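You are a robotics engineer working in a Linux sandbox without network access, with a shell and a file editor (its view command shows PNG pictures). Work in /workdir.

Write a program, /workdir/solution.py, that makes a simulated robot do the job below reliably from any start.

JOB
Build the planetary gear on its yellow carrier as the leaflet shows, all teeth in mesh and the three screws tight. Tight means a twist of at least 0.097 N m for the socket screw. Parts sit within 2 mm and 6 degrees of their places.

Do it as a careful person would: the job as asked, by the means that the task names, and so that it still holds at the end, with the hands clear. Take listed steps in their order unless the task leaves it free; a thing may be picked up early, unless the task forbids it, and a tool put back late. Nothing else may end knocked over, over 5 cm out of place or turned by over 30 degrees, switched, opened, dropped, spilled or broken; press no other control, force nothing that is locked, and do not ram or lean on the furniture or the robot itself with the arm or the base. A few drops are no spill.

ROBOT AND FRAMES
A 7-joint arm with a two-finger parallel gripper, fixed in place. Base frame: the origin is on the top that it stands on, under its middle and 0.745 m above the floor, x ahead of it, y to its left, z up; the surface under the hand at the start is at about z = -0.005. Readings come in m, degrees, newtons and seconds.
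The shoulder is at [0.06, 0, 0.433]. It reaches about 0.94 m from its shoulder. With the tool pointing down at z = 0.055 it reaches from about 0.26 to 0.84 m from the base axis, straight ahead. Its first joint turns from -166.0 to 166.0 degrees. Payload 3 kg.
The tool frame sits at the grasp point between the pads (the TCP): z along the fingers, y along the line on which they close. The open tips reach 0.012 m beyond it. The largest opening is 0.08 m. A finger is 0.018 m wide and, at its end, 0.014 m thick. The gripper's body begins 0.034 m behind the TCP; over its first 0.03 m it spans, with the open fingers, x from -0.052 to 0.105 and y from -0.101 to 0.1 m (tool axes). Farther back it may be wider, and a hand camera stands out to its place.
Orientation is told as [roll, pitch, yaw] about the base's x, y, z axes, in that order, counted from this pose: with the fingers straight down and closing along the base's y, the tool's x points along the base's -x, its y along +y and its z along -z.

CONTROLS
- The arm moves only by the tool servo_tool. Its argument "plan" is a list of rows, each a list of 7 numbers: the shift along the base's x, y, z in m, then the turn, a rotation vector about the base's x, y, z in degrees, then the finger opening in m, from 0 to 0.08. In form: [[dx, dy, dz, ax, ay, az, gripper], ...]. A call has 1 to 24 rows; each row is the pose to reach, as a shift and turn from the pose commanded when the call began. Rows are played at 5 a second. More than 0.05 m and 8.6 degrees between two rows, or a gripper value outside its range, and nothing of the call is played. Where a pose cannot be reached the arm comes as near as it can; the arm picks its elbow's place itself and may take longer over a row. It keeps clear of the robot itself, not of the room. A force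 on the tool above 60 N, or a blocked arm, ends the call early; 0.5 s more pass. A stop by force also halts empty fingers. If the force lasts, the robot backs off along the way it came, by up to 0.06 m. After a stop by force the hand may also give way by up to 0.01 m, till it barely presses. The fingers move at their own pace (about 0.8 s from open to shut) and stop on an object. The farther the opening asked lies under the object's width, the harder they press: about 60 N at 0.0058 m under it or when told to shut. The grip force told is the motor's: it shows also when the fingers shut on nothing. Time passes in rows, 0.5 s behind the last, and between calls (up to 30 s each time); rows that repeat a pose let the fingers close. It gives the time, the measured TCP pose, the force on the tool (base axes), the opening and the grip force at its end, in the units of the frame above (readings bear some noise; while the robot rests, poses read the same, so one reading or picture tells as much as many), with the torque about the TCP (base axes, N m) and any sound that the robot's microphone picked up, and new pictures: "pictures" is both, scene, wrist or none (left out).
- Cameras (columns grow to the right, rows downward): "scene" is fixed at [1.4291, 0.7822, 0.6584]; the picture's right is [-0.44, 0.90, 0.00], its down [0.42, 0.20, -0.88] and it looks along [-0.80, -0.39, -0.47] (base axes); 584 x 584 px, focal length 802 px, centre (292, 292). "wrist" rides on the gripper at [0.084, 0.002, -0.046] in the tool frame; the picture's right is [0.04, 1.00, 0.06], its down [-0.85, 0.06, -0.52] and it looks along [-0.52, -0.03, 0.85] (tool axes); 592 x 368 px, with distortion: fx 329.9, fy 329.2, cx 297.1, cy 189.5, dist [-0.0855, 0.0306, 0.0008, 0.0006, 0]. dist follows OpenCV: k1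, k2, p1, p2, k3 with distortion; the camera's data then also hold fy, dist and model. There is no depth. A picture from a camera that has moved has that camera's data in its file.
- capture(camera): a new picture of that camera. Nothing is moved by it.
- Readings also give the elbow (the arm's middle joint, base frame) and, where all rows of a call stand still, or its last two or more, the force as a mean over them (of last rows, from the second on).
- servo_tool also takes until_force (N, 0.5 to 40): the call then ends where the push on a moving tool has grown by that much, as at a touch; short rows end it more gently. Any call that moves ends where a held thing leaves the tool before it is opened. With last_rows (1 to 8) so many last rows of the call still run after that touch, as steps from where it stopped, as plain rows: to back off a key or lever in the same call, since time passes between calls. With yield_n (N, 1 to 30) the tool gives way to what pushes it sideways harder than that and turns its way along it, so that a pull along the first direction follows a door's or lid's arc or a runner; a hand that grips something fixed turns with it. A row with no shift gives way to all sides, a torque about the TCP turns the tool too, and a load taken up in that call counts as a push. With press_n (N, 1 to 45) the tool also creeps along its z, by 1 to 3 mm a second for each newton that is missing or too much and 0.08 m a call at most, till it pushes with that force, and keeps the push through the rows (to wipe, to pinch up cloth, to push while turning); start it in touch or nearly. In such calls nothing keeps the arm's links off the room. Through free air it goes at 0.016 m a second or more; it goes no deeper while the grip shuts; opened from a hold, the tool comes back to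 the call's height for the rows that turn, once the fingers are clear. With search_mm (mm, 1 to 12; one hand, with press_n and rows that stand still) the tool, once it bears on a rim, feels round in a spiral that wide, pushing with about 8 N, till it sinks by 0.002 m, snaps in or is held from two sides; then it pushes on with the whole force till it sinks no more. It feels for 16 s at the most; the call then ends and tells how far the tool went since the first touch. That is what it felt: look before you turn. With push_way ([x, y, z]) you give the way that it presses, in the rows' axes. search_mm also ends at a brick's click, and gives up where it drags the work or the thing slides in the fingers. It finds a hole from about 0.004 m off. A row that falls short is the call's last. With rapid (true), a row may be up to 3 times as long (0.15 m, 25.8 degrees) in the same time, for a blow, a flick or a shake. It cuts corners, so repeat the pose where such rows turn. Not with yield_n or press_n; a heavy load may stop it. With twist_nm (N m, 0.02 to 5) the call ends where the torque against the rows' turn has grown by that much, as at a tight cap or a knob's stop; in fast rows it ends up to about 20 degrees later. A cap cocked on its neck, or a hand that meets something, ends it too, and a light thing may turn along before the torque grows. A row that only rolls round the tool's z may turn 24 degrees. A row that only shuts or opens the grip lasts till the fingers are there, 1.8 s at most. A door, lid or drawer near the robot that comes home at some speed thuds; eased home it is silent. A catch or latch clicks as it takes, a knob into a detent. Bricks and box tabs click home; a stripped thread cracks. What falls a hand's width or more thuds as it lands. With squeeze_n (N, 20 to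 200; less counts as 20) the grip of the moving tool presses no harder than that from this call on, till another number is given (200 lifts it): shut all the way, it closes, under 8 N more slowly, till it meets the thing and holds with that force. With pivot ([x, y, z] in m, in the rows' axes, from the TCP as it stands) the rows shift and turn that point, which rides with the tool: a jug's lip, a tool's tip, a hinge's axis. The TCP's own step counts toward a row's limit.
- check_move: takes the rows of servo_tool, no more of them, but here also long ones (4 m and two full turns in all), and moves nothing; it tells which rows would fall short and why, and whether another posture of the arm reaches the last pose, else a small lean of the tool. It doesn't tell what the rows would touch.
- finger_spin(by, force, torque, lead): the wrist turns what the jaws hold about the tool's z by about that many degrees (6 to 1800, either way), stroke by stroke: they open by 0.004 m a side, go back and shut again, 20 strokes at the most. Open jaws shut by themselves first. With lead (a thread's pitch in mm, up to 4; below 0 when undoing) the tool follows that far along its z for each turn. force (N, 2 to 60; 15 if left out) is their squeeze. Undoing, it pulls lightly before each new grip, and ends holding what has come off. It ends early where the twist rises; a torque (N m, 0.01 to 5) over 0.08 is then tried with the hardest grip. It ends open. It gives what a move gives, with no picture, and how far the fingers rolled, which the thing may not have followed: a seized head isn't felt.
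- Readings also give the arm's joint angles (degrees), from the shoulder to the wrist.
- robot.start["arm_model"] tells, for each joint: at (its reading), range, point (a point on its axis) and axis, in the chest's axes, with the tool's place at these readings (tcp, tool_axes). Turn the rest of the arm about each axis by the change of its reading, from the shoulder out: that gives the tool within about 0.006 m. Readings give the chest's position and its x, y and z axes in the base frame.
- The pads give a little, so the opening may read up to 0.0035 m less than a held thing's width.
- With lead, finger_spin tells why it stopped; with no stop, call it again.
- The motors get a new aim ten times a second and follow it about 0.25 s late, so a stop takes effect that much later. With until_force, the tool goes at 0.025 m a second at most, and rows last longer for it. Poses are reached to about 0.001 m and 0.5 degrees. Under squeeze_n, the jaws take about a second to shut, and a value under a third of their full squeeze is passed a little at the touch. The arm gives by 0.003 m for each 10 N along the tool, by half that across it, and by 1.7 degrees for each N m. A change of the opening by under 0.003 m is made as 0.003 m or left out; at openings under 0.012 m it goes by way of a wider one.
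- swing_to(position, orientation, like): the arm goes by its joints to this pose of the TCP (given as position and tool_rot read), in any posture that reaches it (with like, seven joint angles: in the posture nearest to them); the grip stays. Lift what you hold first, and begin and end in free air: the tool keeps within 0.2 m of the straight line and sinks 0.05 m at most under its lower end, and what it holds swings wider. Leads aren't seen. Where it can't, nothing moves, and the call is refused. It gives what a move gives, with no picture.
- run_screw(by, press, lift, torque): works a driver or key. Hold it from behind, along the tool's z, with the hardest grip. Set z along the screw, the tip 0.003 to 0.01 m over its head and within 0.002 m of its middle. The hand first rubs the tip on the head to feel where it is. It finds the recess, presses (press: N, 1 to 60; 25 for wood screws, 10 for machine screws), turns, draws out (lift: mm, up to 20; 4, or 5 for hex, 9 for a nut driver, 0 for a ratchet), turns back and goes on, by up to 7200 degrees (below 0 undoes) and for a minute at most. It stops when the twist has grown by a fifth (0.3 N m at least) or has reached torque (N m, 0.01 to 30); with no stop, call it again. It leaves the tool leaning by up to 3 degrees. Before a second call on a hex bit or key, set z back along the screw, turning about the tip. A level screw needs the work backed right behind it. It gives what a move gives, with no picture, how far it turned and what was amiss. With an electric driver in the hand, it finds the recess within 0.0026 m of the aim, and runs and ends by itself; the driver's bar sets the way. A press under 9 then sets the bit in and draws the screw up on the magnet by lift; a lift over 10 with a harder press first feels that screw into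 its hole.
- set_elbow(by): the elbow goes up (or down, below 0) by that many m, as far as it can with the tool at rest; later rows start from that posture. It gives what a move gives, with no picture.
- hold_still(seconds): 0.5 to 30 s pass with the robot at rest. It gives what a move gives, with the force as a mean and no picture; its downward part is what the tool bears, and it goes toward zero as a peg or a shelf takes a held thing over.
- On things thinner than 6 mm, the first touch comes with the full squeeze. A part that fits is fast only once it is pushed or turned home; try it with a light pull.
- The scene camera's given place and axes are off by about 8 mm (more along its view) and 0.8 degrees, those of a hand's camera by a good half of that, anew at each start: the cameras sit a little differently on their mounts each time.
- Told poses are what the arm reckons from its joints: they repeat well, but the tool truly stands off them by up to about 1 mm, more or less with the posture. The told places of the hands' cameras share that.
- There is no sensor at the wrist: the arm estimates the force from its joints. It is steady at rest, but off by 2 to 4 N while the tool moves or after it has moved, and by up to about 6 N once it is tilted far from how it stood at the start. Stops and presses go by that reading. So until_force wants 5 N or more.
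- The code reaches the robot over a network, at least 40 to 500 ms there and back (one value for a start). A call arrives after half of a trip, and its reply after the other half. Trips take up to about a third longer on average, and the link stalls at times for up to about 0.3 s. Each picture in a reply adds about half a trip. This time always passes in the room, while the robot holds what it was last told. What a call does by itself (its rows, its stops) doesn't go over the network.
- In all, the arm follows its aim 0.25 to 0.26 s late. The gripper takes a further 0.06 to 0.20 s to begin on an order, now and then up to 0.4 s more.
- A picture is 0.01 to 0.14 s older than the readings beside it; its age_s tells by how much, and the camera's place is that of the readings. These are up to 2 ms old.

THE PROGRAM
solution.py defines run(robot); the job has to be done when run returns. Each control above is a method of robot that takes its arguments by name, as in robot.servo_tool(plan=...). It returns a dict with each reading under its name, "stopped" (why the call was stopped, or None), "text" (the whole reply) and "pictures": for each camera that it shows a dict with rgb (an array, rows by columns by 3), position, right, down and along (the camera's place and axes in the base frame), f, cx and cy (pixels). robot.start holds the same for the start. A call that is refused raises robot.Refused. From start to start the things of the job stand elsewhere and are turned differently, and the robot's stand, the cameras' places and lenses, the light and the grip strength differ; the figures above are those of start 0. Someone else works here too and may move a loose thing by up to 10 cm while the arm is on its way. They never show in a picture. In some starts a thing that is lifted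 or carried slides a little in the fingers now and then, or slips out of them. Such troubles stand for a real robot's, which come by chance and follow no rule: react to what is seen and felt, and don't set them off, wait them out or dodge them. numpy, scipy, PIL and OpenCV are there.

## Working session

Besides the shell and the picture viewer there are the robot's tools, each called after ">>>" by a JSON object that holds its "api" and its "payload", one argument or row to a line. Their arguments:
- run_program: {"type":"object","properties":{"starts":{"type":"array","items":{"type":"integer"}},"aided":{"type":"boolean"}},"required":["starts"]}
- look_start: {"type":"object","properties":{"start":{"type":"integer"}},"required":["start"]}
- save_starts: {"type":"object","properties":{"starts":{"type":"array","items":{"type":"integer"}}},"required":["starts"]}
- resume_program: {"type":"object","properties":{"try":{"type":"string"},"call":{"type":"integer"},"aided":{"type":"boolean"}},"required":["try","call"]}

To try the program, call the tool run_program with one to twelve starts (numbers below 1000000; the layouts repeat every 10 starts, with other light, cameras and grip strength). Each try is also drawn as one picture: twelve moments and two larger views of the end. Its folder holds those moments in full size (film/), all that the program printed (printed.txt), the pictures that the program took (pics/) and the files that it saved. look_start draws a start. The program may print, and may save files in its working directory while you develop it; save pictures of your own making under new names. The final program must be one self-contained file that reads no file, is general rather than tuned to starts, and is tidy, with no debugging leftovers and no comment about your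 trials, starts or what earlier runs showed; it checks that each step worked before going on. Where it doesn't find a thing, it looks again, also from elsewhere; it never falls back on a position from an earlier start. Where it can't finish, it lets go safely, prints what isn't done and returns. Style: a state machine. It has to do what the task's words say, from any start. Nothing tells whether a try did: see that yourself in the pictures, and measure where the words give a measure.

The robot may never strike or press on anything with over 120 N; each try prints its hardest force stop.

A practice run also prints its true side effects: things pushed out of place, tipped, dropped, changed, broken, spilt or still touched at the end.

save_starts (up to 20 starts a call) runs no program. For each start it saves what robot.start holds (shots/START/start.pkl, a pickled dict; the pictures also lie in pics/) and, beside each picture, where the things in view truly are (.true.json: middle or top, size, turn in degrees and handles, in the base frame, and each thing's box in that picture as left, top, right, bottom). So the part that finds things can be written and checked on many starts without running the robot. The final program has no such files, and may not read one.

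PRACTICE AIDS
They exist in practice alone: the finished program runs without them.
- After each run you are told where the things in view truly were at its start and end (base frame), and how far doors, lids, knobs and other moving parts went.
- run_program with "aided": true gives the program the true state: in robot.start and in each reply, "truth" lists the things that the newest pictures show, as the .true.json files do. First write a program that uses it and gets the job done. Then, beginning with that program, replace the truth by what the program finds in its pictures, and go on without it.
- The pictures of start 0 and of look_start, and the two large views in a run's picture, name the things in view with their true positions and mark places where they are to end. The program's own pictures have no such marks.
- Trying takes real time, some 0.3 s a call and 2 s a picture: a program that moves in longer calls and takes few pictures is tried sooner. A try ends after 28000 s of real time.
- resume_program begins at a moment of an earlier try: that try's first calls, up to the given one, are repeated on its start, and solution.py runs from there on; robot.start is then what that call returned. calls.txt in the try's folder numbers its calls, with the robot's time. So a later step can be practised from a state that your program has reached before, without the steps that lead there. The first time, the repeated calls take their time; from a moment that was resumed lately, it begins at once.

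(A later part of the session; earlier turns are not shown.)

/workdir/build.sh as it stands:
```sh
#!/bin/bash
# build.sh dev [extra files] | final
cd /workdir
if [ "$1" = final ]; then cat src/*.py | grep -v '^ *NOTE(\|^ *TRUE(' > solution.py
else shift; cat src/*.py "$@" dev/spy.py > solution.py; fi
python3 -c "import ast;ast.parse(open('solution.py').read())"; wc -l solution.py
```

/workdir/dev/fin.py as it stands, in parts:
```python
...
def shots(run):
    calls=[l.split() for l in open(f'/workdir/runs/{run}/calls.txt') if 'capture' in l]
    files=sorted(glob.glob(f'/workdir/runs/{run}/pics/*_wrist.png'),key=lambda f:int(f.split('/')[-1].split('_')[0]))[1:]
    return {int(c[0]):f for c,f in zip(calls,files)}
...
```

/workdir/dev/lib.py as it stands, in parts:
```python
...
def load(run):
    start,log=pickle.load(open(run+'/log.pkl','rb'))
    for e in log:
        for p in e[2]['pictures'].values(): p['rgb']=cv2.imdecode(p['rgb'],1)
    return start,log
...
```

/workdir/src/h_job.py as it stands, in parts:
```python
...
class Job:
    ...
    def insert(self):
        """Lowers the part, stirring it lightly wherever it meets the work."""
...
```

```bash
cd /workdir && ./build.sh final && python3 dev/unused.py; awk 'length>120' solution.py | wc -l; wc -l solution.py; grep -n "open(\|truth\|imwrite\|pickle" solution.py | head
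```

```text
2038 solution.py
unused def run 2028
0
2038 solution.py
1750:    def set_in_the_open(self):
```

>>> {"api": "save_starts", "payload": {
  "starts": [130,131,132,133,134,135,136,137,138,139]
}}

```text
shots/130: start.pkl, pics/000_scene.true.json, pics/000_wrist.true.json
shots/131: start.pkl, pics/000_scene.true.json, pics/000_wrist.true.json
shots/132: start.pkl, pics/000_scene.true.json, pics/000_wrist.true.json
shots/133: start.pkl, pics/000_scene.true.json, pics/000_wrist.true.json
shots/134: start.pkl, pics/000_scene.true.json, pics/000_wrist.true.json
shots/135: start.pkl, pics/000_scene.true.json, pics/000_wrist.true.json
shots/136: start.pkl, pics/000_scene.true.json, pics/000_wrist.true.json
shots/137: start.pkl, pics/000_scene.true.json, pics/000_wrist.true.json
shots/138: start.pkl, pics/000_scene.true.json, pics/000_wrist.true.json
shots/139: start.pkl, pics/000_scene.true.json, pics/000_wrist.true.json
```

```bash
cd /workdir && python3 -m pyflakes solution.py 2>&1 | head; python3 -c "import ast;ast.parse(open('solution.py').read())"; grep -n -i "print(\|debug\|trial\|start [0-9]\|earlier\|TODO\|time.sleep" solution.py; grep -n "#" solution.py | head -80; sed -n 1,60p solution.py; sed -n 1985,2038p solution.py
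```

```text
python3.13: No module named pyflakes
2038:        print(f"Not done, because {reason}:", "; ".join(job.undone()))
18:BATCH = 8000  # points that are worked on at once
20:# The robot.
26:GIVE = 0.3 * MM  # along the tool, for each newton
28:PITCHES = (0, 6, -6, 12, -12, 24, 32, 38, 44, 50, 56)  # at which the hand grips
29:FLATTEST = 80  # the pitch beyond which the wrist comes too near the bench
30:FOREARM_ROLL = 25  # adds to the range of the wrist when the hand points outward
31:BODY_GAP = 13 * MM  # the robot may refuse to bring its hand nearer to itself
32:SURVEY_HEIGHT = 0.32  # the hand is clear of all that stands on the bench
36:# The carrier; heights count from its face.
45:# What else stands on the bench.
48:KEY_OFFSET, KEY_HEIGHT, KEY_HANDLE = 92, 110, (9, 30, 9)  # mm, from the middle screw
49:PEG = ((9, 22), (42, 8))  # mm; the radius and height of a peg, and of the board round it
51:LEDGES = (0, 9, 20, 44)  # mm; where a lost part may lie: the bench, a board, the carrier and its gears
53:# Screwing; angles in degrees, twists in N m.
60:PATIENCE = 10  # setbacks in a row before the job is given up
133:# ---------------------------------------------------------------------------- pictures
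269:# ---------------------------------------------------------------------------- room to move
472:# ---------------------------------------------------------------------------- the carrier
476:    centre: np.ndarray  # the middle of its face
477:    turn: float = 0.0  # the bearing of the first pin
612:# ---------------------------------------------------------------------------- the loose parts
619:KEEPER_RECESS = 3  # mm, round each screw hole on its lower face
620:RING_CHAMFER = 0.6  # mm
635:    foot: float  # how high above the bench it is laid out
636:    seat: float  # how high above the carrier's face its foot belongs
637:    entry: float  # the height at which its foot first meets the work
638:    grip: tuple  # the width between the pads, how deep the tips go, and the opening to press on its top
639:    warmth: tuple  # the range of red over blue on the first circle of its cues
642:    teeth: tuple = (0, 0, 0)  # their number, and the circle on which they show
643:    lean: float = 0.0  # how far from upright its axis is when it has toppled
644:    lying_grip: tuple = ()  # the width between the pads, and how far beyond and below its top the tips go
645:    heel: tuple = ()  # if it is to be stood up: the radius at which it tips, and a lean from which it settles
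646:    profile: tuple = ()  # circles along a part that can lie on its side, from its top to its foot
647:    tint: tuple = ()  # the mix by which its side stands out from the bench
709:    unit: float  # the true length of a nominal mm
710:    turn: float = 0.0  # the bearing of a tooth or arm, or of the top of a part that lies
711:    doubt: float = 2 * MM  # about its height
900:# ---------------------------------------------------------------------------- parts that have toppled
960:# ---------------------------------------------------------------------------- what stands in the way
967:    # Places on the outline, the way into the sheet there, and whether an edge belongs there.
1021:# ---------------------------------------------------------------------------- the arm
1157:# ---------------------------------------------------------------------------- the work place
1163:    twist: float  # the tool's yaw less the part's turn
1164:    pinch: float = 0.0  # for a grip that only serves to move a lying part: how far beside its middle, in mm
1219:        self.mistaken = []  # parts that were not there at a close look, or could not be gripped
1220:        self.bare = []  # spots on the bench from which a part was taken
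1221:        self.pegs = []  # from which a part was taken, with the board round them
1222:        self.fitted = []  # (kind, number of its pin)
1223:        self.load = None  # the outline of the part in the hand, in tool axes
1457:# ---------------------------------------------------------------------------- the job
1479:        self.kind = self.number = self.part = None  # what is being fitted, and on which pin
1480:        self.hold = self.pick = self.put = None  # how it is held, and the poses that take and seat it
1481:        self.rise = 0.0  # how far above its seat the fingers have to let go
1482:        self.proud = np.inf  # how far the head of the screw stands off the keeper
1483:        self.done = set()  # what is fitted and has passed its check
1484:        self.felt = []  # how much higher than seen these parts were felt to be
1485:        self.setbacks = 0  # since the last step that worked
1486:        self.shunned = []  # the grips at these setbacks
1488:    # ---- getting to know the bench
1552:    # ---- planning
1686:    # ---- one part after the other
1884:    # ---- the screws
1966:    # ---- when a step has not worked
2017:    # ---- the end
"""Builds the planetary stage on its yellow carrier, in the order of the leaflet.

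A pose is [x, y, z, yaw, pitch, roll] in metres and degrees in the base frame; the pitch is
about the line on which the fingers close. Sizes of the kit are nominal; they are multiplied
by the scale that is measured on the carrier.
"""
from dataclasses import dataclass, field, replace
from itertools import product

import cv2
import numpy as np
from scipy import ndimage
from scipy.optimize import least_squares
from scipy.spatial.transform import Rotation

MM = 0.001
UP = np.array([0.0, 0.0, 1.0])
BATCH = 8000  # points that are worked on at once

# The robot.
SHOULDER = np.array([0.06, 0.0])
TOOL_DOWN = np.diag([-1.0, 1.0, -1.0])
TIP = 12 * MM
PAD_HALF = 8.5 * MM
WIDE_OPEN = 80 * MM
GIVE = 0.3 * MM  # along the tool, for each newton
FIRM_PUSH = 38
PITCHES = (0, 6, -6, 12, -12, 24, 32, 38, 44, 50, 56)  # at which the hand grips
FLATTEST = 80  # the pitch beyond which the wrist comes too near the bench
FOREARM_ROLL = 25  # adds to the range of the wrist when the hand points outward
BODY_GAP = 13 * MM  # the robot may refuse to bring its hand nearer to itself
SURVEY_HEIGHT = 0.32  # the hand is clear of all that stands on the bench
SWING_HEIGHT = 0.36
BENCH_GUESS = -5 * MM

# The carrier; heights count from its face.
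CARRIER_HEIGHT = 20 * MM
CARRIER_RADIUS = 76.5 * MM
BOLT_CIRCLE = 70 * MM
BOLT_HOLE = 3.1 * MM
PIN_CIRCLE = 34 * MM
PIN_RADIUS = 6 * MM
PIN_HEIGHT = 36 * MM

# What else stands on the bench.
LEAFLET_SIZE = np.array([0.40, 0.30, 0.14])
LEAFLET_SLOPE = 60.5
KEY_OFFSET, KEY_HEIGHT, KEY_HANDLE = 92, 110, (9, 30, 9)  # mm, from the middle screw
PEG = ((9, 22), (42, 8))  # mm; the radius and height of a peg, and of the board round it
TALLEST_PART = 70 * MM
LEDGES = (0, 9, 20, 44)  # mm; where a lost part may lie: the bench, a board, the carrier and its gears

# Screwing; angles in degrees, twists in N m.
SCREW_HEAD = 6 * MM
SCREW_LEAD = 1 * MM
STROKE = 56
HARD_STROKE = 28
TIGHT = 0.11

PATIENCE = 10  # setbacks in a row before the job is given up
            self.back_away()
            front, rest = self.resting_poses()
            bench.travel(front)
            arm.feel(self.raised(rest))
            if arm.feel(shifted(rest, -UP * 3 * MM)) and self.kind is SCREW and arm.measured[2] > rest[2] + 4 * MM:
                arm.play([arm.pose] * 2, press_n=9, search_mm=4, push_way=[0, 0, -1])
            arm.jaws(self.opening(3.5 * MM))
        elif bench.load is not None:
            arm.jaws(np.clip(arm.width + 4 * MM, self.opening(2 * MM), WIDE_OPEN))
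        bench.load = None
        self.back_away()
        arm.jaws(WIDE_OPEN)

    def recover(self):
        """Gets clear and looks again. A part in the hand gets a second go before it is gripped anew."""
        if self.holds() and self.setbacks % 2 and self.hold.fits(self.part):
            self.back_away()
        else:
            self.shunned += [] if self.pick is None else [self.pick]
            self.let_go()
        return self.find_carrier_again if self.calibrated else self.find_carrier

    def find_carrier_again(self):
        bench = self.bench
        for shift in (0, *spokes(4) * 0.1):
            view = bench.look_down_at(bench.carrier.centre + shift, 0.32, bench.carrier.bench + 0.17)
            if bench.load is not None and not self.holds():
                self.let_go()
            if view and bench.sight_carrier(view, 0.13):
                return self.carry if self.holds() else self.find_parts
        raise Trouble("the carrier is not found")

    # ---- the end

    def stand_clear(self):
        self.let_go()

    def undone(self):
        counts = {kind: sum((kind, number) not in self.done for number in range(kind.count)) for kind in ORDER}
        return [f"{count} x {kind.name} not {'tight' if kind is SCREW else 'fitted'}"
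                for kind, count in counts.items() if count]


def run(robot):
    job = Job(robot)
    state, reason = job.find_carrier, None
    while state:
        try:
            state = state()
        except (Trouble, robot.Refused) as trouble:
            job.setbacks, reason = job.setbacks + 1, trouble
            state = job.recover if job.setbacks < PATIENCE else job.stand_clear if job.setbacks < PATIENCE + 2 else None
    if job.undone():
        print(f"Not done, because {reason}:", "; ".join(job.undone()))
```

>>> {"api": "run_program", "payload": {
  "starts": [130,131,132,133,134,135,136,137,138,139]
}}

```text
start 130: the program ran to its end; ended at 1823 s after 904 calls; force stops 0; side effects: none; picture: runs/072_start130/film.png
truly, at the start (base frame, m): thrust washer middle [0.55, 0.44, 0.015], turned 28.0 degrees; thrust washer middle [0.554, 0.387, 0.015], turned -168.0 degrees; thrust washer middle [0.56, 0.333, 0.015], turned 165.0 degrees; needle bearing middle [0.615, 0.455, 0.014], turned 150.0 degrees; needle bearing middle [0.617, 0.409, 0.014], turned 81.0 degrees; needle bearing middle [0.624, 0.326, 0.014], turned -177.0 degrees; planet gear middle [0.661, 0.454, 0.014], turned -62.0 degrees; planet gear middle [0.68, 0.4, 0.014], turned -21.0 degrees; planet gear middle [0.667, 0.338, 0.014], turned 127.0 degrees; spacer collar middle [0.736, 0.46, 0.017], turned -174.0 degrees; spacer collar middle [0.742, 0.406, 0.017], turned -89.0 degrees; spacer collar middle [0.747, 0.353, 0.017], turned 156.0 degrees; thrust button middle [0.577, 0.196, -0.001], turned -170.0 degrees; sun gear middle [0.663, 0.203, 0.028], turned 165.0 degrees; ring gear middle [0.216, 0.34, 0.008], turned -161.0 degrees; keeper plate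 middle [0.226, 0.187, 0.007], turned -178.0 degrees
truly, at the end (base frame, m): planet gear middle [0.439, 0.218, 0.031], turned -89.0 degrees; planet gear middle [0.407, 0.271, 0.031], turned -92.0 degrees; planet gear middle [0.469, 0.272, 0.031], turned 101.0 degrees; spacer collar middle [0.407, 0.271, 0.046], turned 103.0 degrees; spacer collar middle [0.469, 0.272, 0.046], turned 14.0 degrees; spacer collar middle [0.439, 0.218, 0.046], turned 134.0 degrees; sun gear middle [0.438, 0.254, 0.053], turned 152.0 degrees; ring gear middle [0.44, 0.254, 0.029], turned 163.0 degrees; keeper plate middle [0.439, 0.245, 0.062], turned -179.0 degrees; socket screw middle [0.439, 0.218, 0.055], turned -98.0 degrees; socket screw middle [0.469, 0.272, 0.055], turned 111.0 degrees; socket screw middle [0.407, 0.271, 0.055], turned -122.0 degrees; planet carrier middle [0.438, 0.254, 0.025], turned -179.0 degrees; leaflet middle [0.445, -0.02, 0.121], turned 159.0 degrees; gear parts board middle [0.649, 0.397, 0.005], turned -174.0 degrees; hex key middle [0.037, 0.293, 0.061], turned -159.0 degrees

start 131: the program ran to its end; ended at 1830 s after 958 calls; force stops 0; side effects: none; picture: runs/072_start131/film.png
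truly, at the start (base frame, m): thrust washer middle [0.051, -0.421, 0.017], turned 143.0 degrees; thrust washer middle [0.092, -0.377, 0.017], turned 112.0 degrees; thrust washer middle [0.134, -0.335, 0.017], turned -43.0 degrees; needle bearing middle [0.015, -0.362, 0.016], turned -164.0 degrees; needle bearing middle [0.036, -0.321, 0.016], turned 141.0 degrees; needle bearing middle [0.075, -0.297, 0.016], turned 110.0 degrees; planet gear middle [-0.025, -0.342, 0.016], turned -81.0 degrees; planet gear middle [0.003, -0.29, 0.016], turned 54.0 degrees; planet gear middle [0.052, -0.25, 0.016], turned -155.0 degrees; spacer collar middle [-0.085, -0.289, 0.019], turned -44.0 degrees; spacer collar middle [-0.043, -0.246, 0.019], turned -169.0 degrees; spacer collar middle [-0.001, -0.203, 0.019], turned -44.0 degrees; thrust button middle [0.242, -0.279, 0.0], turned -68.0 degrees; sun gear middle [0.153, -0.153, 0.028], turned 4.0 degrees; ring gear middle [0.378, -0.633, 0.008], turned -56.0 degrees; keeper plate middle [0.435, -0.439, 0.007], turned -46.0 degrees
truly, at the end (base frame, m): planet gear middle [0.282, -0.413, 0.031], turned -101.0 degrees; planet gear middle [0.225, -0.425, 0.031], turned 66.0 degrees; planet gear middle [0.264, -0.469, 0.031], turned -173.0 degrees; spacer collar middle [0.283, -0.413, 0.046], turned -44.0 degrees; spacer collar middle [0.224, -0.425, 0.046], turned 179.0 degrees; spacer collar middle [0.264, -0.47, 0.046], turned -44.0 degrees; sun gear middle [0.257, -0.436, 0.053], turned 12.0 degrees; ring gear middle [0.257, -0.436, 0.029], turned 30.0 degrees; keeper plate middle [0.263, -0.43, 0.062], turned -48.0 degrees; socket screw middle [0.224, -0.425, 0.054], turned 132.0 degrees; socket screw middle [0.283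, -0.412, 0.054], turned -42.0 degrees; socket screw middle [0.264, -0.47, 0.054], turned 94.0 degrees; planet carrier middle [0.257, -0.436, 0.025], turned -48.0 degrees; hex key middle [0.539, -0.608, 0.06], turned -30.0 degrees; gear parts board middle [0.025, -0.312, 0.007], turned -44.0 degrees; leaflet middle [0.54, -0.265, 0.137], turned -48.0 degrees

start 132: the program ran to its end; ended at 1728 s after 1006 calls; force stops 1, the hardest at 60 N; side effects: none; picture: runs/072_start132/film.png
truly, at the start (base frame, m): thrust washer middle [0.429, 0.231, 0.01], turned 89.0 degrees; thrust washer middle [0.371, 0.233, 0.01], turned -104.0 degrees; thrust washer middle [0.313, 0.233, 0.01], turned 67.0 degrees; needle bearing middle [0.422, 0.153, 0.01], turned -175.0 degrees; needle bearing middle [0.39, 0.176, 0.01], turned 172.0 degrees; needle bearing middle [0.305, 0.166, 0.01], turned 38.0 degrees; planet gear middle [0.436, 0.105, 0.01], turned -90.0 degrees; planet gear middle [0.368, 0.109, 0.01], turned -102.0 degrees; planet gear middle [0.31, 0.111, 0.01], turned -135.0 degrees; spacer collar middle [0.423, 0.046, 0.012], turned 88.0 degrees; spacer collar middle [0.366, 0.048, 0.012], turned 150.0 degrees; spacer collar middle [0.309, 0.05, 0.012], turned -11.0 degrees; thrust button middle [0.232, 0.253, -0.005], turned 111.0 degrees; sun gear middle [0.207, 0.13, 0.023], turned 44.0 degrees; ring gear middle [0.399, 0.577, 0.003], turned 93.0 degrees; keeper plate middle [0.225, 0.595, 0.002], turned 68.0 degrees
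truly, at the end (base frame, m): thrust washer middle [0.306, 0.467, 0.014], turned -122.0 degrees; planet gear middle [0.335, 0.414, 0.026], turned -78.0 degrees; planet gear middle [0.305, 0.467, 0.026], turned -101.0 degrees; planet gear middle [0.275, 0.415, 0.026], turned -55.0 degrees; spacer collar middle [0.336, 0.414, 0.041], turned 88.0 degrees; spacer collar middle [0.306, 0.467, 0.041], turned 137.0 degrees; spacer collar middle [0.275, 0.415, 0.041], turned 31.0 degrees; sun gear middle [0.305, 0.432, 0.048], turned 59.0 degrees; ring gear middle [0.305, 0.432, 0.024], turned 26.0 degrees; keeper plate middle [0.298, 0.428, 0.057], turned 120.0 degrees; socket screw middle [0.336, 0.414, 0.049], turned 176.0 degrees; socket screw middle [0.275, 0.415, 0.049], turned -134.0 degrees; socket screw middle [0.306, 0.467, 0.049], turned -114.0 degrees; planet carrier middle [0.305, 0.432, 0.02], turned 120.0 degrees; leaflet middle [0.012, 0.504, 0.116], turned 97.0 degrees; gear parts board middle [0.369, 0.14, 0.001], turned 88.0 degrees

start 133: the program ran to its end; ended at 2069 s after 1103 calls; force stops 0; side effects: none; picture: runs/072_start133/film.png
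truly, at the start (base frame, m): thrust washer middle [0.36, -0.05, 0.017], turned -4.0 degrees; thrust washer middle [0.368, 0.003, 0.017], turned -12.0 degrees; thrust washer middle [0.375, 0.057, 0.017], turned 1.0 degrees; needle bearing middle [0.291, -0.022, 0.015], turned 55.0 degrees; needle bearing middle [0.292, 0.023, 0.015], turned -69.0 degrees; needle bearing middle [0.3, 0.067, 0.015], turned 163.0 degrees; planet gear middle [0.231, -0.032, 0.015], turned -164.0 degrees; planet gear middle [0.239, 0.022, 0.015], turned 3.0 degrees; planet gear middle [0.261, 0.082, 0.015], turned -157.0 degrees; spacer collar middle [0.166, -0.023, 0.018], turned -8.0 degrees; spacer collar middle [0.174, 0.031, 0.018], turned -64.0 degrees; spacer collar middle [0.181, 0.084, 0.018], turned -8.0 degrees; thrust button middle [0.347, 0.152, 0.0], turned 32.0 degrees; sun gear middle [0.235, 0.204, 0.025], turned -5.0 degrees; ring gear middle [0.715, 0.057, 0.007], turned 6.0 degrees; keeper plate middle [0.716, 0.2, 0.006], turned -9.0 degrees
truly, at the end (base frame, m): thrust washer middle [0.528, 0.1, 0.016], turned -20.0 degrees; planet gear middle [0.486, 0.065, 0.028], turned -170.0 degrees; planet gear middle [0.528, 0.1, 0.028], turned 23.0 degrees; planet gear middle [0.537, 0.046, 0.028], turned -167.0 degrees; spacer collar middle [0.528, 0.1, 0.041], turned 35.0 degrees; spacer collar middle [0.486, 0.065, 0.041], turned 166.0 degrees; spacer collar middle [0.537, 0.046, 0.041], turned -8.0 degrees; sun gear middle [0.517, 0.07, 0.047], turned 9.0 degrees; ring gear middle [0.518, 0.071, 0.026], turned 32.0 degrees; keeper plate middle [0.52, 0.078, 0.055], turned -20.0 degrees; socket screw middle [0.537, 0.046, 0.049], turned 121.0 degrees; socket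 screw middle [0.528, 0.1, 0.049], turned -154.0 degrees; socket screw middle [0.486, 0.065, 0.049], turned -58.0 degrees; planet carrier middle [0.517, 0.071, 0.022], turned -20.0 degrees; gear parts board middle [0.271, 0.017, 0.007], turned -8.0 degrees; leaflet middle [0.379, 0.406, 0.135], turned 20.0 degrees

start 134: the program ran to its end; ended at 2603 s after 1280 calls; force stops 0; side effects: none; picture: runs/072_start134/film.png
truly, at the start (base frame, m): thrust washer middle [0.434, 0.045, 0.015], turned -127.0 degrees; thrust washer middle [0.392, 0.08, 0.015], turned 46.0 degrees; thrust washer middle [0.351, 0.114, 0.015], turned 81.0 degrees; needle bearing middle [0.402, 0.018, 0.014], turned 70.0 degrees; needle bearing middle [0.364, 0.021, 0.014], turned 128.0 degrees; needle bearing middle [0.311, 0.086, 0.014], turned -155.0 degrees; planet gear middle [0.363, -0.037, 0.014], turned -116.0 degrees; planet gear middle [0.325, 0.002, 0.014], turned 134.0 degrees; planet gear middle [0.275, 0.022, 0.014], turned 133.0 degrees; spacer collar middle [0.321, -0.093, 0.017], turned -57.0 degrees; spacer collar middle [0.279, -0.059, 0.017], turned 51.0 degrees; spacer collar middle [0.237, -0.025, 0.017], turned 51.0 degrees; thrust button middle [0.298, 0.263, -0.001], turned 58.0 degrees; sun gear middle [0.374, 0.208, 0.025], turned 26.0 degrees; ring gear middle [0.715, 0.386, 0.007], turned 54.0 degrees; keeper plate middle [0.599, 0.468, 0.006], turned 68.0 degrees
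truly, at the end (base frame, m): planet gear middle [0.489, 0.318, 0.028], turned -145.0 degrees; planet gear middle [0.443, 0.347, 0.028], turned 143.0 degrees; planet gear middle [0.442, 0.292, 0.028], turned 168.0 degrees; spacer collar middle [0.49, 0.318, 0.041], turned -55.0 degrees; spacer collar middle [0.443, 0.347, 0.041], turned 13.0 degrees; spacer collar middle [0.442, 0.292, 0.041], turned 55.0 degrees; sun gear middle [0.458, 0.319, 0.047], turned 28.0 degrees; ring gear middle [0.459, 0.319, 0.026], turned 80.0 degrees; keeper plate middle [0.454, 0.326, 0.056], turned 29.0 degrees; socket screw middle [0.441, 0.292, 0.049], turned 155.0 degrees; socket screw middle [0.443, 0.347, 0.049], turned -131.0 degrees; socket screw middle [0.49, 0.318, 0.049], turned -144.0 degrees; planet carrier middle [0.458, 0.319, 0.022], turned 29.0 degrees; leaflet middle [0.298, 0.502, 0.118], turned 47.0 degrees; gear parts board middle [0.338, 0.008, 0.006], turned 50.0 degrees; hex key middle [0.588, 0.613, 0.054], turned 59.0 degrees

start 135: the program ran to its end; ended at 2114 s after 1058 calls; force stops 0; side effects: none; picture: runs/072_start135/film.png
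truly, at the start (base frame, m): thrust washer middle [0.397, -0.219, 0.013], turned -9.0 degrees; thrust washer middle [0.398, -0.16, 0.013], turned -166.0 degrees; thrust washer middle [0.399, -0.1, 0.013], turned 173.0 degrees; needle bearing middle [0.35, -0.21, 0.012], turned -30.0 degrees; needle bearing middle [0.338, -0.173, 0.012], turned -38.0 degrees; needle bearing middle [0.333, -0.126, 0.012], turned 160.0 degrees; planet gear middle [0.269, -0.229, 0.012], turned -52.0 degrees; planet gear middle [0.287, -0.151, 0.012], turned -112.0 degrees; planet gear middle [0.275, -0.09, 0.012], turned -83.0 degrees; spacer collar middle [0.2, -0.216, 0.015], turned -1.0 degrees; spacer collar middle [0.201, -0.157, 0.015], turned 168.0 degrees; spacer collar middle [0.201, -0.097, 0.015], turned -174.0 degrees; thrust button middle [0.351, -0.029, -0.002], turned 12.0 degrees; sun gear middle [0.239, -0.004, 0.024], turned -13.0 degrees; ring gear middle [0.744, -0.183, 0.006], turned -8.0 degrees; keeper plate middle [0.739, -0.014, 0.005], turned -36.0 degrees
truly, at the end (base frame, m): planet gear middle [0.601, -0.072, 0.027], turned -78.0 degrees; planet gear middle [0.546, -0.059, 0.027], turned -103.0 degrees; planet gear middle [0.562, -0.112, 0.027], turned -149.0 degrees; spacer collar middle [0.601, -0.071, 0.04], turned 4.0 degrees; spacer collar middle [0.546, -0.058, 0.04], turned -175.0 degrees; spacer collar middle [0.562, -0.112, 0.04], turned 119.0 degrees; sun gear middle [0.569, -0.081, 0.047], turned -14.0 degrees; ring gear middle [0.57, -0.081, 0.025], turned -47.0 degrees; keeper plate middle [0.577, -0.078, 0.055], turned -73.0 degrees; socket screw middle [0.6, -0.071, 0.049], turned -165.0 degrees; socket screw middle [0.546, -0.058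, 0.049], turned -21.0 degrees; socket screw middle [0.562, -0.112, 0.049], turned 49.0 degrees; planet carrier middle [0.569, -0.081, 0.021], turned 47.0 degrees; gear parts board middle [0.299, -0.158, 0.004], turned -1.0 degrees; leaflet middle [0.433, 0.197, 0.122], turned 14.0 degrees; hex key middle [0.902, -0.001, 0.054], turned -13.0 degrees

start 136: the program ran to its end; ended at 2122 s after 1089 calls; force stops 0; side effects: none; picture: runs/072_start136/film.png
truly, at the start (base frame, m): thrust washer middle [0.411, -0.129, 0.014], turned -149.0 degrees; thrust washer middle [0.37, -0.083, 0.014], turned 47.0 degrees; thrust washer middle [0.329, -0.035, 0.014], turned -156.0 degrees; needle bearing middle [0.379, -0.173, 0.012], turned -171.0 degrees; needle bearing middle [0.335, -0.142, 0.012], turned -140.0 degrees; needle bearing middle [0.271, -0.057, 0.012], turned -137.0 degrees; planet gear middle [0.32, -0.218, 0.012], turned -60.0 degrees; planet gear middle [0.27, -0.163, 0.012], turned 165.0 degrees; planet gear middle [0.235, -0.108, 0.012], turned -11.0 degrees; spacer collar middle [0.272, -0.252, 0.016], turned 41.0 degrees; spacer collar middle [0.231, -0.204, 0.016], turned 80.0 degrees; spacer collar middle [0.19, -0.157, 0.016], turned 41.0 degrees; thrust button middle [0.283, 0.06, -0.002], turned 36.0 degrees; sun gear middle [0.427, -0.032, 0.023], turned 40.0 degrees; ring gear middle [0.722, 0.157, 0.005], turned 18.0 degrees; keeper plate middle [0.558, 0.315, 0.004], turned 45.0 degrees
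truly, at the end (base frame, m): planet gear middle [0.568, 0.115, 0.026], turned -88.0 degrees; planet gear middle [0.531, 0.155, 0.026], turned 152.0 degrees; planet gear middle [0.515, 0.103, 0.026], turned 80.0 degrees; spacer collar middle [0.569, 0.115, 0.039], turned 43.0 degrees; spacer collar middle [0.531, 0.155, 0.039], turned 63.0 degrees; spacer collar middle [0.515, 0.102, 0.039], turned 37.0 degrees; sun gear middle [0.538, 0.124, 0.046], turned 43.0 degrees; ring gear middle [0.538, 0.124, 0.024], turned 39.0 degrees; keeper plate middle [0.537, 0.132, 0.054], turned 13.0 degrees; socket screw middle [0.569, 0.115, 0.047], turned -177.0 degrees; socket screw middle [0.515, 0.102, 0.047], turned 69.0 degrees; socket screw middle [0.531, 0.155, 0.047], turned 71.0 degrees; planet carrier middle [0.538, 0.124, 0.02], turned 13.0 degrees; leaflet middle [0.367, 0.389, 0.131], turned 44.0 degrees; hex key middle [0.712, 0.402, 0.052], turned 49.0 degrees; gear parts board middle [0.3, -0.144, 0.004], turned 41.0 degrees

start 137: the program ran to its end; ended at 2090 s after 1140 calls; force stops 0; side effects: none; picture: runs/072_start137/film.png
truly, at the start (base frame, m): thrust washer middle [0.536, 0.384, 0.013], turned -21.0 degrees; thrust washer middle [0.543, 0.323, 0.013], turned -3.0 degrees; thrust washer middle [0.551, 0.261, 0.013], turned -155.0 degrees; needle bearing middle [0.596, 0.372, 0.012], turned 162.0 degrees; needle bearing middle [0.603, 0.342, 0.012], turned -102.0 degrees; needle bearing middle [0.6, 0.282, 0.012], turned -35.0 degrees; planet gear middle [0.659, 0.399, 0.012], turned -38.0 degrees; planet gear middle [0.667, 0.338, 0.012], turned -55.0 degrees; planet gear middle [0.657, 0.265, 0.012], turned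 85.0 degrees; spacer collar middle [0.721, 0.407, 0.015], turned -173.0 degrees; spacer collar middle [0.729, 0.345, 0.015], turned -173.0 degrees; spacer collar middle [0.736, 0.284, 0.015], turned -173.0 degrees; thrust button middle [0.507, 0.174, -0.003], turned -161.0 degrees; sun gear middle [0.643, 0.175, 0.025], turned 175.0 degrees; ring gear middle [0.158, 0.294, 0.005], turned 149.0 degrees; keeper plate middle [0.181, 0.149, 0.004], turned -165.0 degrees
truly, at the end (base frame, m): planet gear middle [0.349, 0.301, 0.028], turned -46.0 degrees; planet gear middle [0.291, 0.282, 0.028], turned -99.0 degrees; planet gear middle [0.336, 0.242, 0.028], turned 97.0 degrees; spacer collar middle [0.29, 0.281, 0.043], turned 176.0 degrees; spacer collar middle [0.336, 0.241, 0.043], turned -171.0 degrees; spacer collar middle [0.348, 0.301, 0.043], turned 175.0 degrees; sun gear middle [0.325, 0.274, 0.05], turned 169.0 degrees; ring gear middle [0.325, 0.276, 0.026], turned 147.0 degrees; keeper plate middle [0.327, 0.266, 0.059], turned -162.0 degrees; socket screw middle [0.336, 0.241, 0.051], turned -82.0 degrees; socket screw middle [0.348, 0.301, 0.051], turned 96.0 degrees; socket screw middle [0.291, 0.282, 0.051], turned -179.0 degrees; planet carrier middle [0.325, 0.274, 0.022], turned -162.0 degrees; hex key middle [0.008, 0.244, 0.057], turned -175.0 degrees; key block middle [0.003, 0.306, 0.019], turned -175.0 degrees; leaflet middle [0.444, -0.051, 0.129], turned 175.0 degrees

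start 138: the program ran to its end; ended at 1984 s after 1083 calls; force stops 0; side effects: none; picture: runs/072_start138/film.png
truly, at the start (base frame, m): thrust washer middle [0.485, -0.094, 0.01], turned 48.0 degrees; thrust washer middle [0.436, -0.063, 0.01], turned 45.0 degrees; thrust washer middle [0.386, -0.031, 0.01], turned 57.0 degrees; needle bearing middle [0.457, -0.158, 0.01], turned 86.0 degrees; needle bearing middle [0.395, -0.108, 0.01], turned 130.0 degrees; needle bearing middle [0.34, -0.073, 0.01], turned -56.0 degrees; planet gear middle [0.422, -0.192, 0.01], turned -141.0 degrees; planet gear middle [0.371, -0.152, 0.01], turned -101.0 degrees; planet gear middle [0.329, -0.119, 0.01], turned 103.0 degrees; spacer collar middle [0.392, -0.241, 0.012], turned 58.0 degrees; spacer collar middle [0.342, -0.209, 0.012], turned -15.0 degrees; spacer collar middle [0.292, -0.178, 0.012], turned 58.0 degrees; thrust button middle [0.293, 0.041, -0.004], turned 55.0 degrees; sun gear middle [0.248, 0.112, 0.022], turned 17.0 degrees; ring gear middle [0.638, 0.198, 0.003], turned 49.0 degrees; keeper plate middle [0.414, 0.253, 0.002], turned 52.0 degrees
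truly, at the end (base frame, m): thrust washer middle [0.451, 0.12, 0.013], turned 42.0 degrees; planet gear middle [0.507, 0.109, 0.025], turned -129.0 degrees; planet gear middle [0.451, 0.12, 0.025], turned -79.0 degrees; planet gear middle [0.471, 0.066, 0.025], turned 77.0 degrees; spacer collar middle [0.507, 0.11, 0.038], turned 61.0 degrees; spacer collar middle [0.451, 0.12, 0.038], turned -29.0 degrees; spacer collar middle [0.471, 0.067, 0.038], turned 42.0 degrees; sun gear middle [0.475, 0.099, 0.045], turned 19.0 degrees; ring gear middle [0.475, 0.099, 0.023], turned -4.0 degrees; keeper plate middle [0.469, 0.104, 0.053], turned 50.0 degrees; socket screw middle [0.451, 0.119, 0.046], turned 143.0 degrees; socket screw middle [0.507, 0.11, 0.046], turned 61.0 degrees; socket screw middle [0.471, 0.066, 0.046], turned -166.0 degrees; planet carrier middle [0.476, 0.099, 0.019], turned 50.0 degrees; gear parts board middle [0.389, -0.136, 0.001], turned 58.0 degrees; leaflet middle [0.289, 0.395, 0.123], turned 54.0 degrees

start 139: the program ran to its end; ended at 2828 s after 1286 calls; force stops 0; side effects: none; picture: runs/072_start139/film.png
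truly, at the start (base frame, m): thrust washer middle [0.391, 0.188, 0.019], turned 53.0 degrees; thrust washer middle [0.347, 0.226, 0.019], turned -128.0 degrees; thrust washer middle [0.304, 0.263, 0.019], turned -113.0 degrees; needle bearing middle [0.358, 0.126, 0.017], turned -151.0 degrees; needle bearing middle [0.314, 0.18, 0.017], turned 115.0 degrees; needle bearing middle [0.263, 0.19, 0.017], turned -139.0 degrees; planet gear middle [0.319, 0.1, 0.017], turned 149.0 degrees; planet gear middle [0.264, 0.127, 0.017], turned 11.0 degrees; planet gear middle [0.22, 0.164, 0.017], turned 36.0 degrees; spacer collar middle [0.266, 0.04, 0.021], turned 50.0 degrees; spacer collar middle [0.222, 0.077, 0.021], turned 50.0 degrees; spacer collar middle [0.178, 0.114, 0.021], turned 50.0 degrees; thrust button middle [0.191, 0.317, 0.001], turned 28.0 degrees; sun gear middle [0.124, 0.286, 0.027], turned 24.0 degrees; ring gear middle [0.627, 0.433, 0.009], turned 57.0 degrees; keeper plate middle [0.481, 0.575, 0.008], turned 74.0 degrees
truly, at the end (base frame, m): planet gear middle [0.451, 0.374, 0.03], turned 140.0 degrees; planet gear middle [0.426, 0.422, 0.03], turned -8.0 degrees; planet gear middle [0.397, 0.377, 0.03], turned 38.0 degrees; spacer collar middle [0.451, 0.374, 0.043], turned 53.0 degrees; spacer collar middle [0.426, 0.423, 0.043], turned 114.0 degrees; spacer collar middle [0.397, 0.376, 0.043], turned -133.0 degrees; sun gear middle [0.425, 0.39, 0.049], turned 27.0 degrees; ring gear middle [0.425, 0.392, 0.028], turned 84.0 degrees; keeper plate middle [0.418, 0.387, 0.057], turned 118.0 degrees; socket screw middle [0.397, 0.376, 0.051], turned 103.0 degrees; socket screw middle [0.426, 0.422, 0.051], turned 171.0 degrees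; socket screw middle [0.452, 0.374, 0.051], turned 127.0 degrees; planet carrier middle [0.425, 0.391, 0.024], turned -2.0 degrees; gear parts board middle [0.285, 0.152, 0.009], turned 50.0 degrees; leaflet middle [0.157, 0.574, 0.129], turned 38.0 degrees; hex key middle [0.594, 0.635, 0.056], turned 54.0 degrees
```

```bash
cd /workdir; for s in 130 131 132 133 134 135 136 137 138 139; do echo "== $s: $(cat runs/072_start$s/printed.txt | wc -c) bytes printed"; cat runs/072_start$s/printed.txt; done; cd dev && timeout 400 python3 ro3.py 072 130 131 132 133 134 135 136 137 138 139
```

```text
== 130: 0 bytes printed
== 131: 0 bytes printed
== 132: 0 bytes printed
== 133: 0 bytes printed
== 134: 0 bytes printed
== 135: 0 bytes printed
== 136: 0 bytes printed
== 137: 0 bytes printed
== 138: 0 bytes printed
== 139: 0 bytes printed
130 502:1.5  510:0.9 [3.3, 3.3, 1.7, 1.7] | later mean 1.1, last 1.5
131 505:1.0  513:0.1 [1.9, 3.2, 1.7, 1.6] | later mean 0.1, last 0.3
132 524:1.0  532:0.6 [3.5, 3.2, 1.5, 1.6] | later mean 0.8, last 0.4
133 567:1.2  576:0.3 [3.4, 3.0, 3.3, 1.6, 1.7] | later mean 0.1, last 0.2
134 557:0.7  | later mean 0.7, last 0.5
135 566:1.6  574:1.1 [1.5, 3.3, 1.7, 1.7] 582:0.3 [1.5, 3.3, 1.9, 1.7] | later mean 0.6, last 0.9
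136 646:0.5  | later mean 0.4, last 0.5
137 616:1.1  | later mean 1.3, last 1.3
138 532:2.3  540:0.6 [2.4, 3.3, 1.7, 1.7] | later mean 0.6, last 1.0
139 813:0.3  | later mean 1.4, last 1.7
```

```bash
cd /workdir && timeout 200 python3 dev/rec.py 072_start130 072_start131 072_start132 072_start133 072_start134 072_start135 072_start136 072_start137 072_start138 072_start139; cat dev/rec.py; ls runs/072_start132; cmp solution.py runs/072_start139/solution.py && echo same
```

```text
072_start130 []
072_start131 []
072_start132 []
072_start133 [([296, 299, 309, 319], 330, 384), ([567, 576, 580, 583], 591, 627)]
072_start134 [([406, 416, 427, 430], 444, 486), ([539, 557, 561, 564], 586, 622), ([613, 616, 619, 622], 638, 668), ([659, 662, 665, 668], 730, 768), ([846, 856, 867, 870], 884, 914)]
072_start135 []
072_start136 [([101, 112, 115, 126], 135, 186), ([458, 468, 479, 482], 498, 540)]
072_start137 [([196, 206, 217, 220], 236, 287), ([491, 494, 504, 519], 528, 576)]
072_start138 [([602, 613, 616, 626], 693, 721)]
072_start139 [([299, 309, 320, 323], 340, 382), ([373, 376, 379, 382], 397, 439), ([430, 433, 436, 439], 450, 492), ([541, 551, 562, 565], 582, 627), ([618, 621, 624, 627], 644, 689)]
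# where a final-build try surveyed again (runs of captures with few calls between)
import sys
for run in sys.argv[1:]:
    L=[l.split() for l in open(f'/workdir/runs/{run}/calls.txt')]
    K=[int(l[0]) for l in L if 'capture' in l]; chk=[int(l[0]) for l in L if 'check_move' in l]
    groups=[[K[0]]]
    for a,b in zip(K,K[1:]):
        moves=sum(1 for l in L if l[0].isdigit() and a<int(l[0])<b and 'servo_tool' in l)
        if moves<=3 and any(a<c<b for c in chk): groups[-1].append(b)
        else: groups.append([b])
    print(run,[(K[max(K.index(g[0])-4,0):K.index(g[0])],g[0],g[-1]) for g in groups[1:] if len(g)>=7])
cal.pkl
calls.txt
film
film.png
pics
printed.txt
solution.py
same
```

```bash
cd /workdir && ls runs/072_start139/film; cat dev/fin.py; python3 - <<'E'
from PIL import Image
im=Image.open('runs/072_start139/film.png'); print(im.size)
E
ls -la runs/072_start132/cal.pkl; ls -la *.pkl; grep -n "cal.pkl\|pickle\|np.load" solution.py
```

```text
00_0s.png
01_54s.png
02_119s.png
03_275s.png
04_428s.png
05_658s.png
06_903s.png
07_1121s.png
08_1381s.png
09_1886s.png
10_2320s.png
11_2828s.png
# offline access to the pictures of a try made with the final build
import glob,json,re,cv2,numpy as np
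def shots(run):
    calls=[l.split() for l in open(f'/workdir/runs/{run}/calls.txt') if 'capture' in l]
    files=sorted(glob.glob(f'/workdir/runs/{run}/pics/*_wrist.png'),key=lambda f:int(f.split('/')[-1].split('_')[0]))[1:]
    return {int(c[0]):f for c,f in zip(calls,files)}
def picture(f):
    p=json.load(open(f[:-3]+'json')); p['rgb']=cv2.imread(f)[...,::-1].copy(); return p
if __name__=='__main__':
    import sys
    S=shots(sys.argv[1]); ims=[]
    for n in sys.argv[2:]:
        im=cv2.imread(S[int(n)]); cv2.putText(im,n,(5,20),0,0.7,(0,255,255),2); ims.append(im)
    cols=2 if len(ims)<=6 else 3
    while len(ims)%cols: ims.append(ims[0]*0)
    W=np.vstack([np.hstack(ims[i:i+cols]) for i in range(0,len(ims),cols)])
    if cols==3: W=cv2.resize(W,None,fx=.75,fy=.75,interpolation=cv2.INTER_AREA)
    cv2.imwrite('/workdir/v/m.png',W)
(1280, 1000)
-rw-r--r-- 1 agent agent 594 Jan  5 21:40 runs/072_start132/cal.pklls: cannot access '*.pkl': No such file or directory
```

View /workdir/runs/072_start139/film.png

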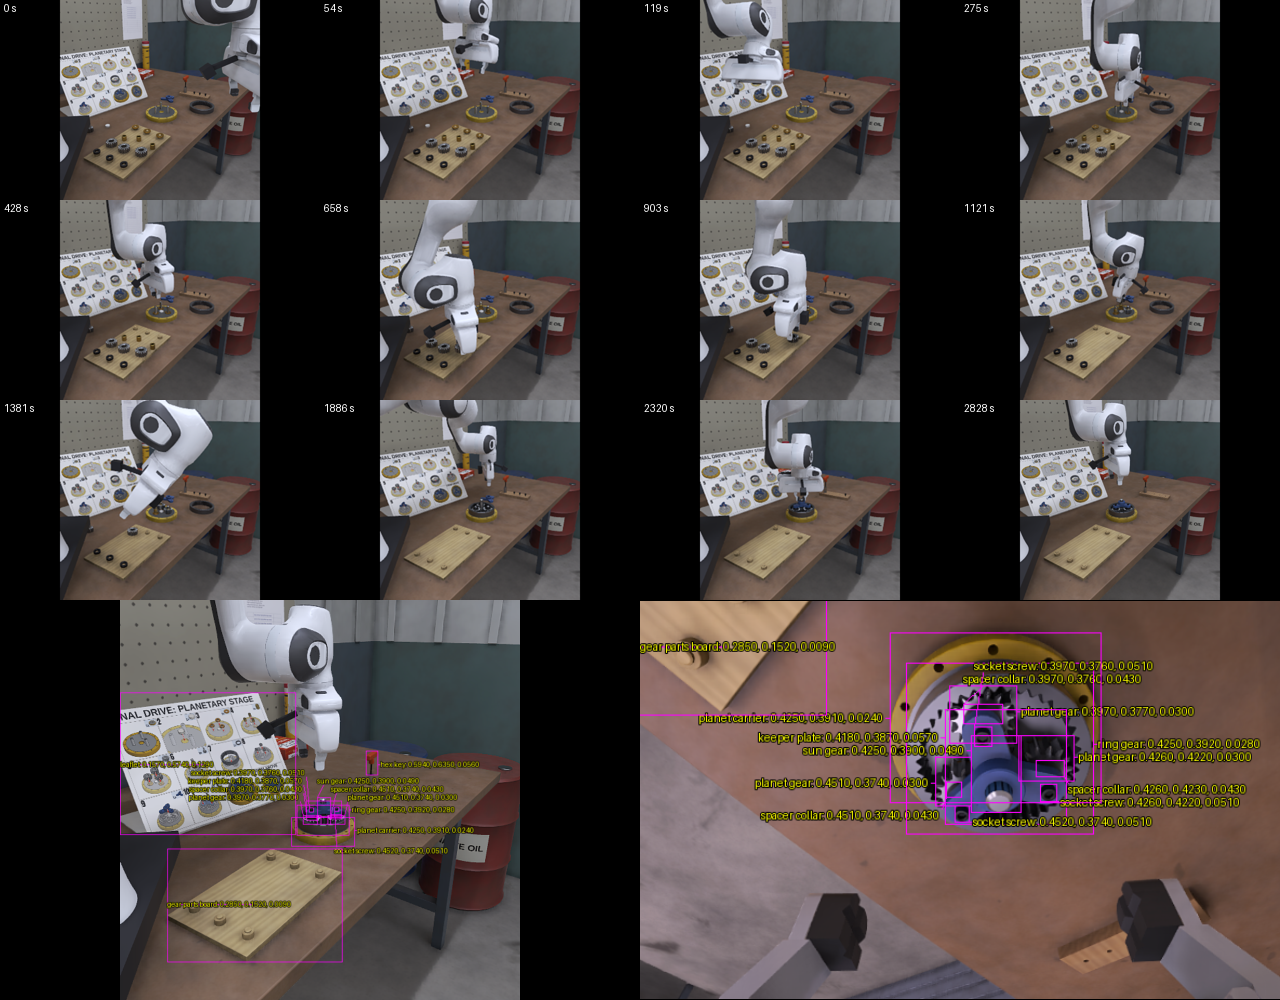

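```bash
cd /workdir && python3 - <<'E'
import cv2, numpy as np, json, glob, sys
sys.path.insert(0,'dev')
from fin import shots
ims=[]
for s in range(130,140):
    S=shots(f'072_start{s}')
    im=cv2.imread(S[max(S)]); cv2.putText(im,f'{s} call {max(S)}',(5,20),0,0.7,(0,255,255),2); ims.append(im)
while len(ims)%3: ims.append(ims[0]*0)
W=np.vstack([np.hstack(ims[i:i+3]) for i in range(0,len(ims),3)])
cv2.imwrite('v/ends.png',cv2.resize(W,None,fx=.85,fy=.85,interpolation=cv2.INTER_AREA))
end={130:([0.438,0.254],-179),131:([.257,-.436],-48),132:([.305,.432],120),133:([.517,.071],-20),134:([.458,.319],29),135:([.569,-.081],47),136:([.538,.124],13),137:([.325,.274],-162),138:([.476,.099],50),139:([.425,.391],-2)}
for s in end:
    for f in glob.glob(f'shots/{s}/pics/*.true.json'):
        T=json.load(open(f))
        T=T if isinstance(T,list) else T.get('things',T)
        c=[t for t in T if 'carrier' in t.get('name','')]
        if c:
            print(s,{k:v for k,v in c[0].items() if k in('middle','top','turn','turned')},'->',end[s]); break
E
grep -n -i "force\|stop" runs/072_start132/calls.txt | head
```

```text
(no output)
```

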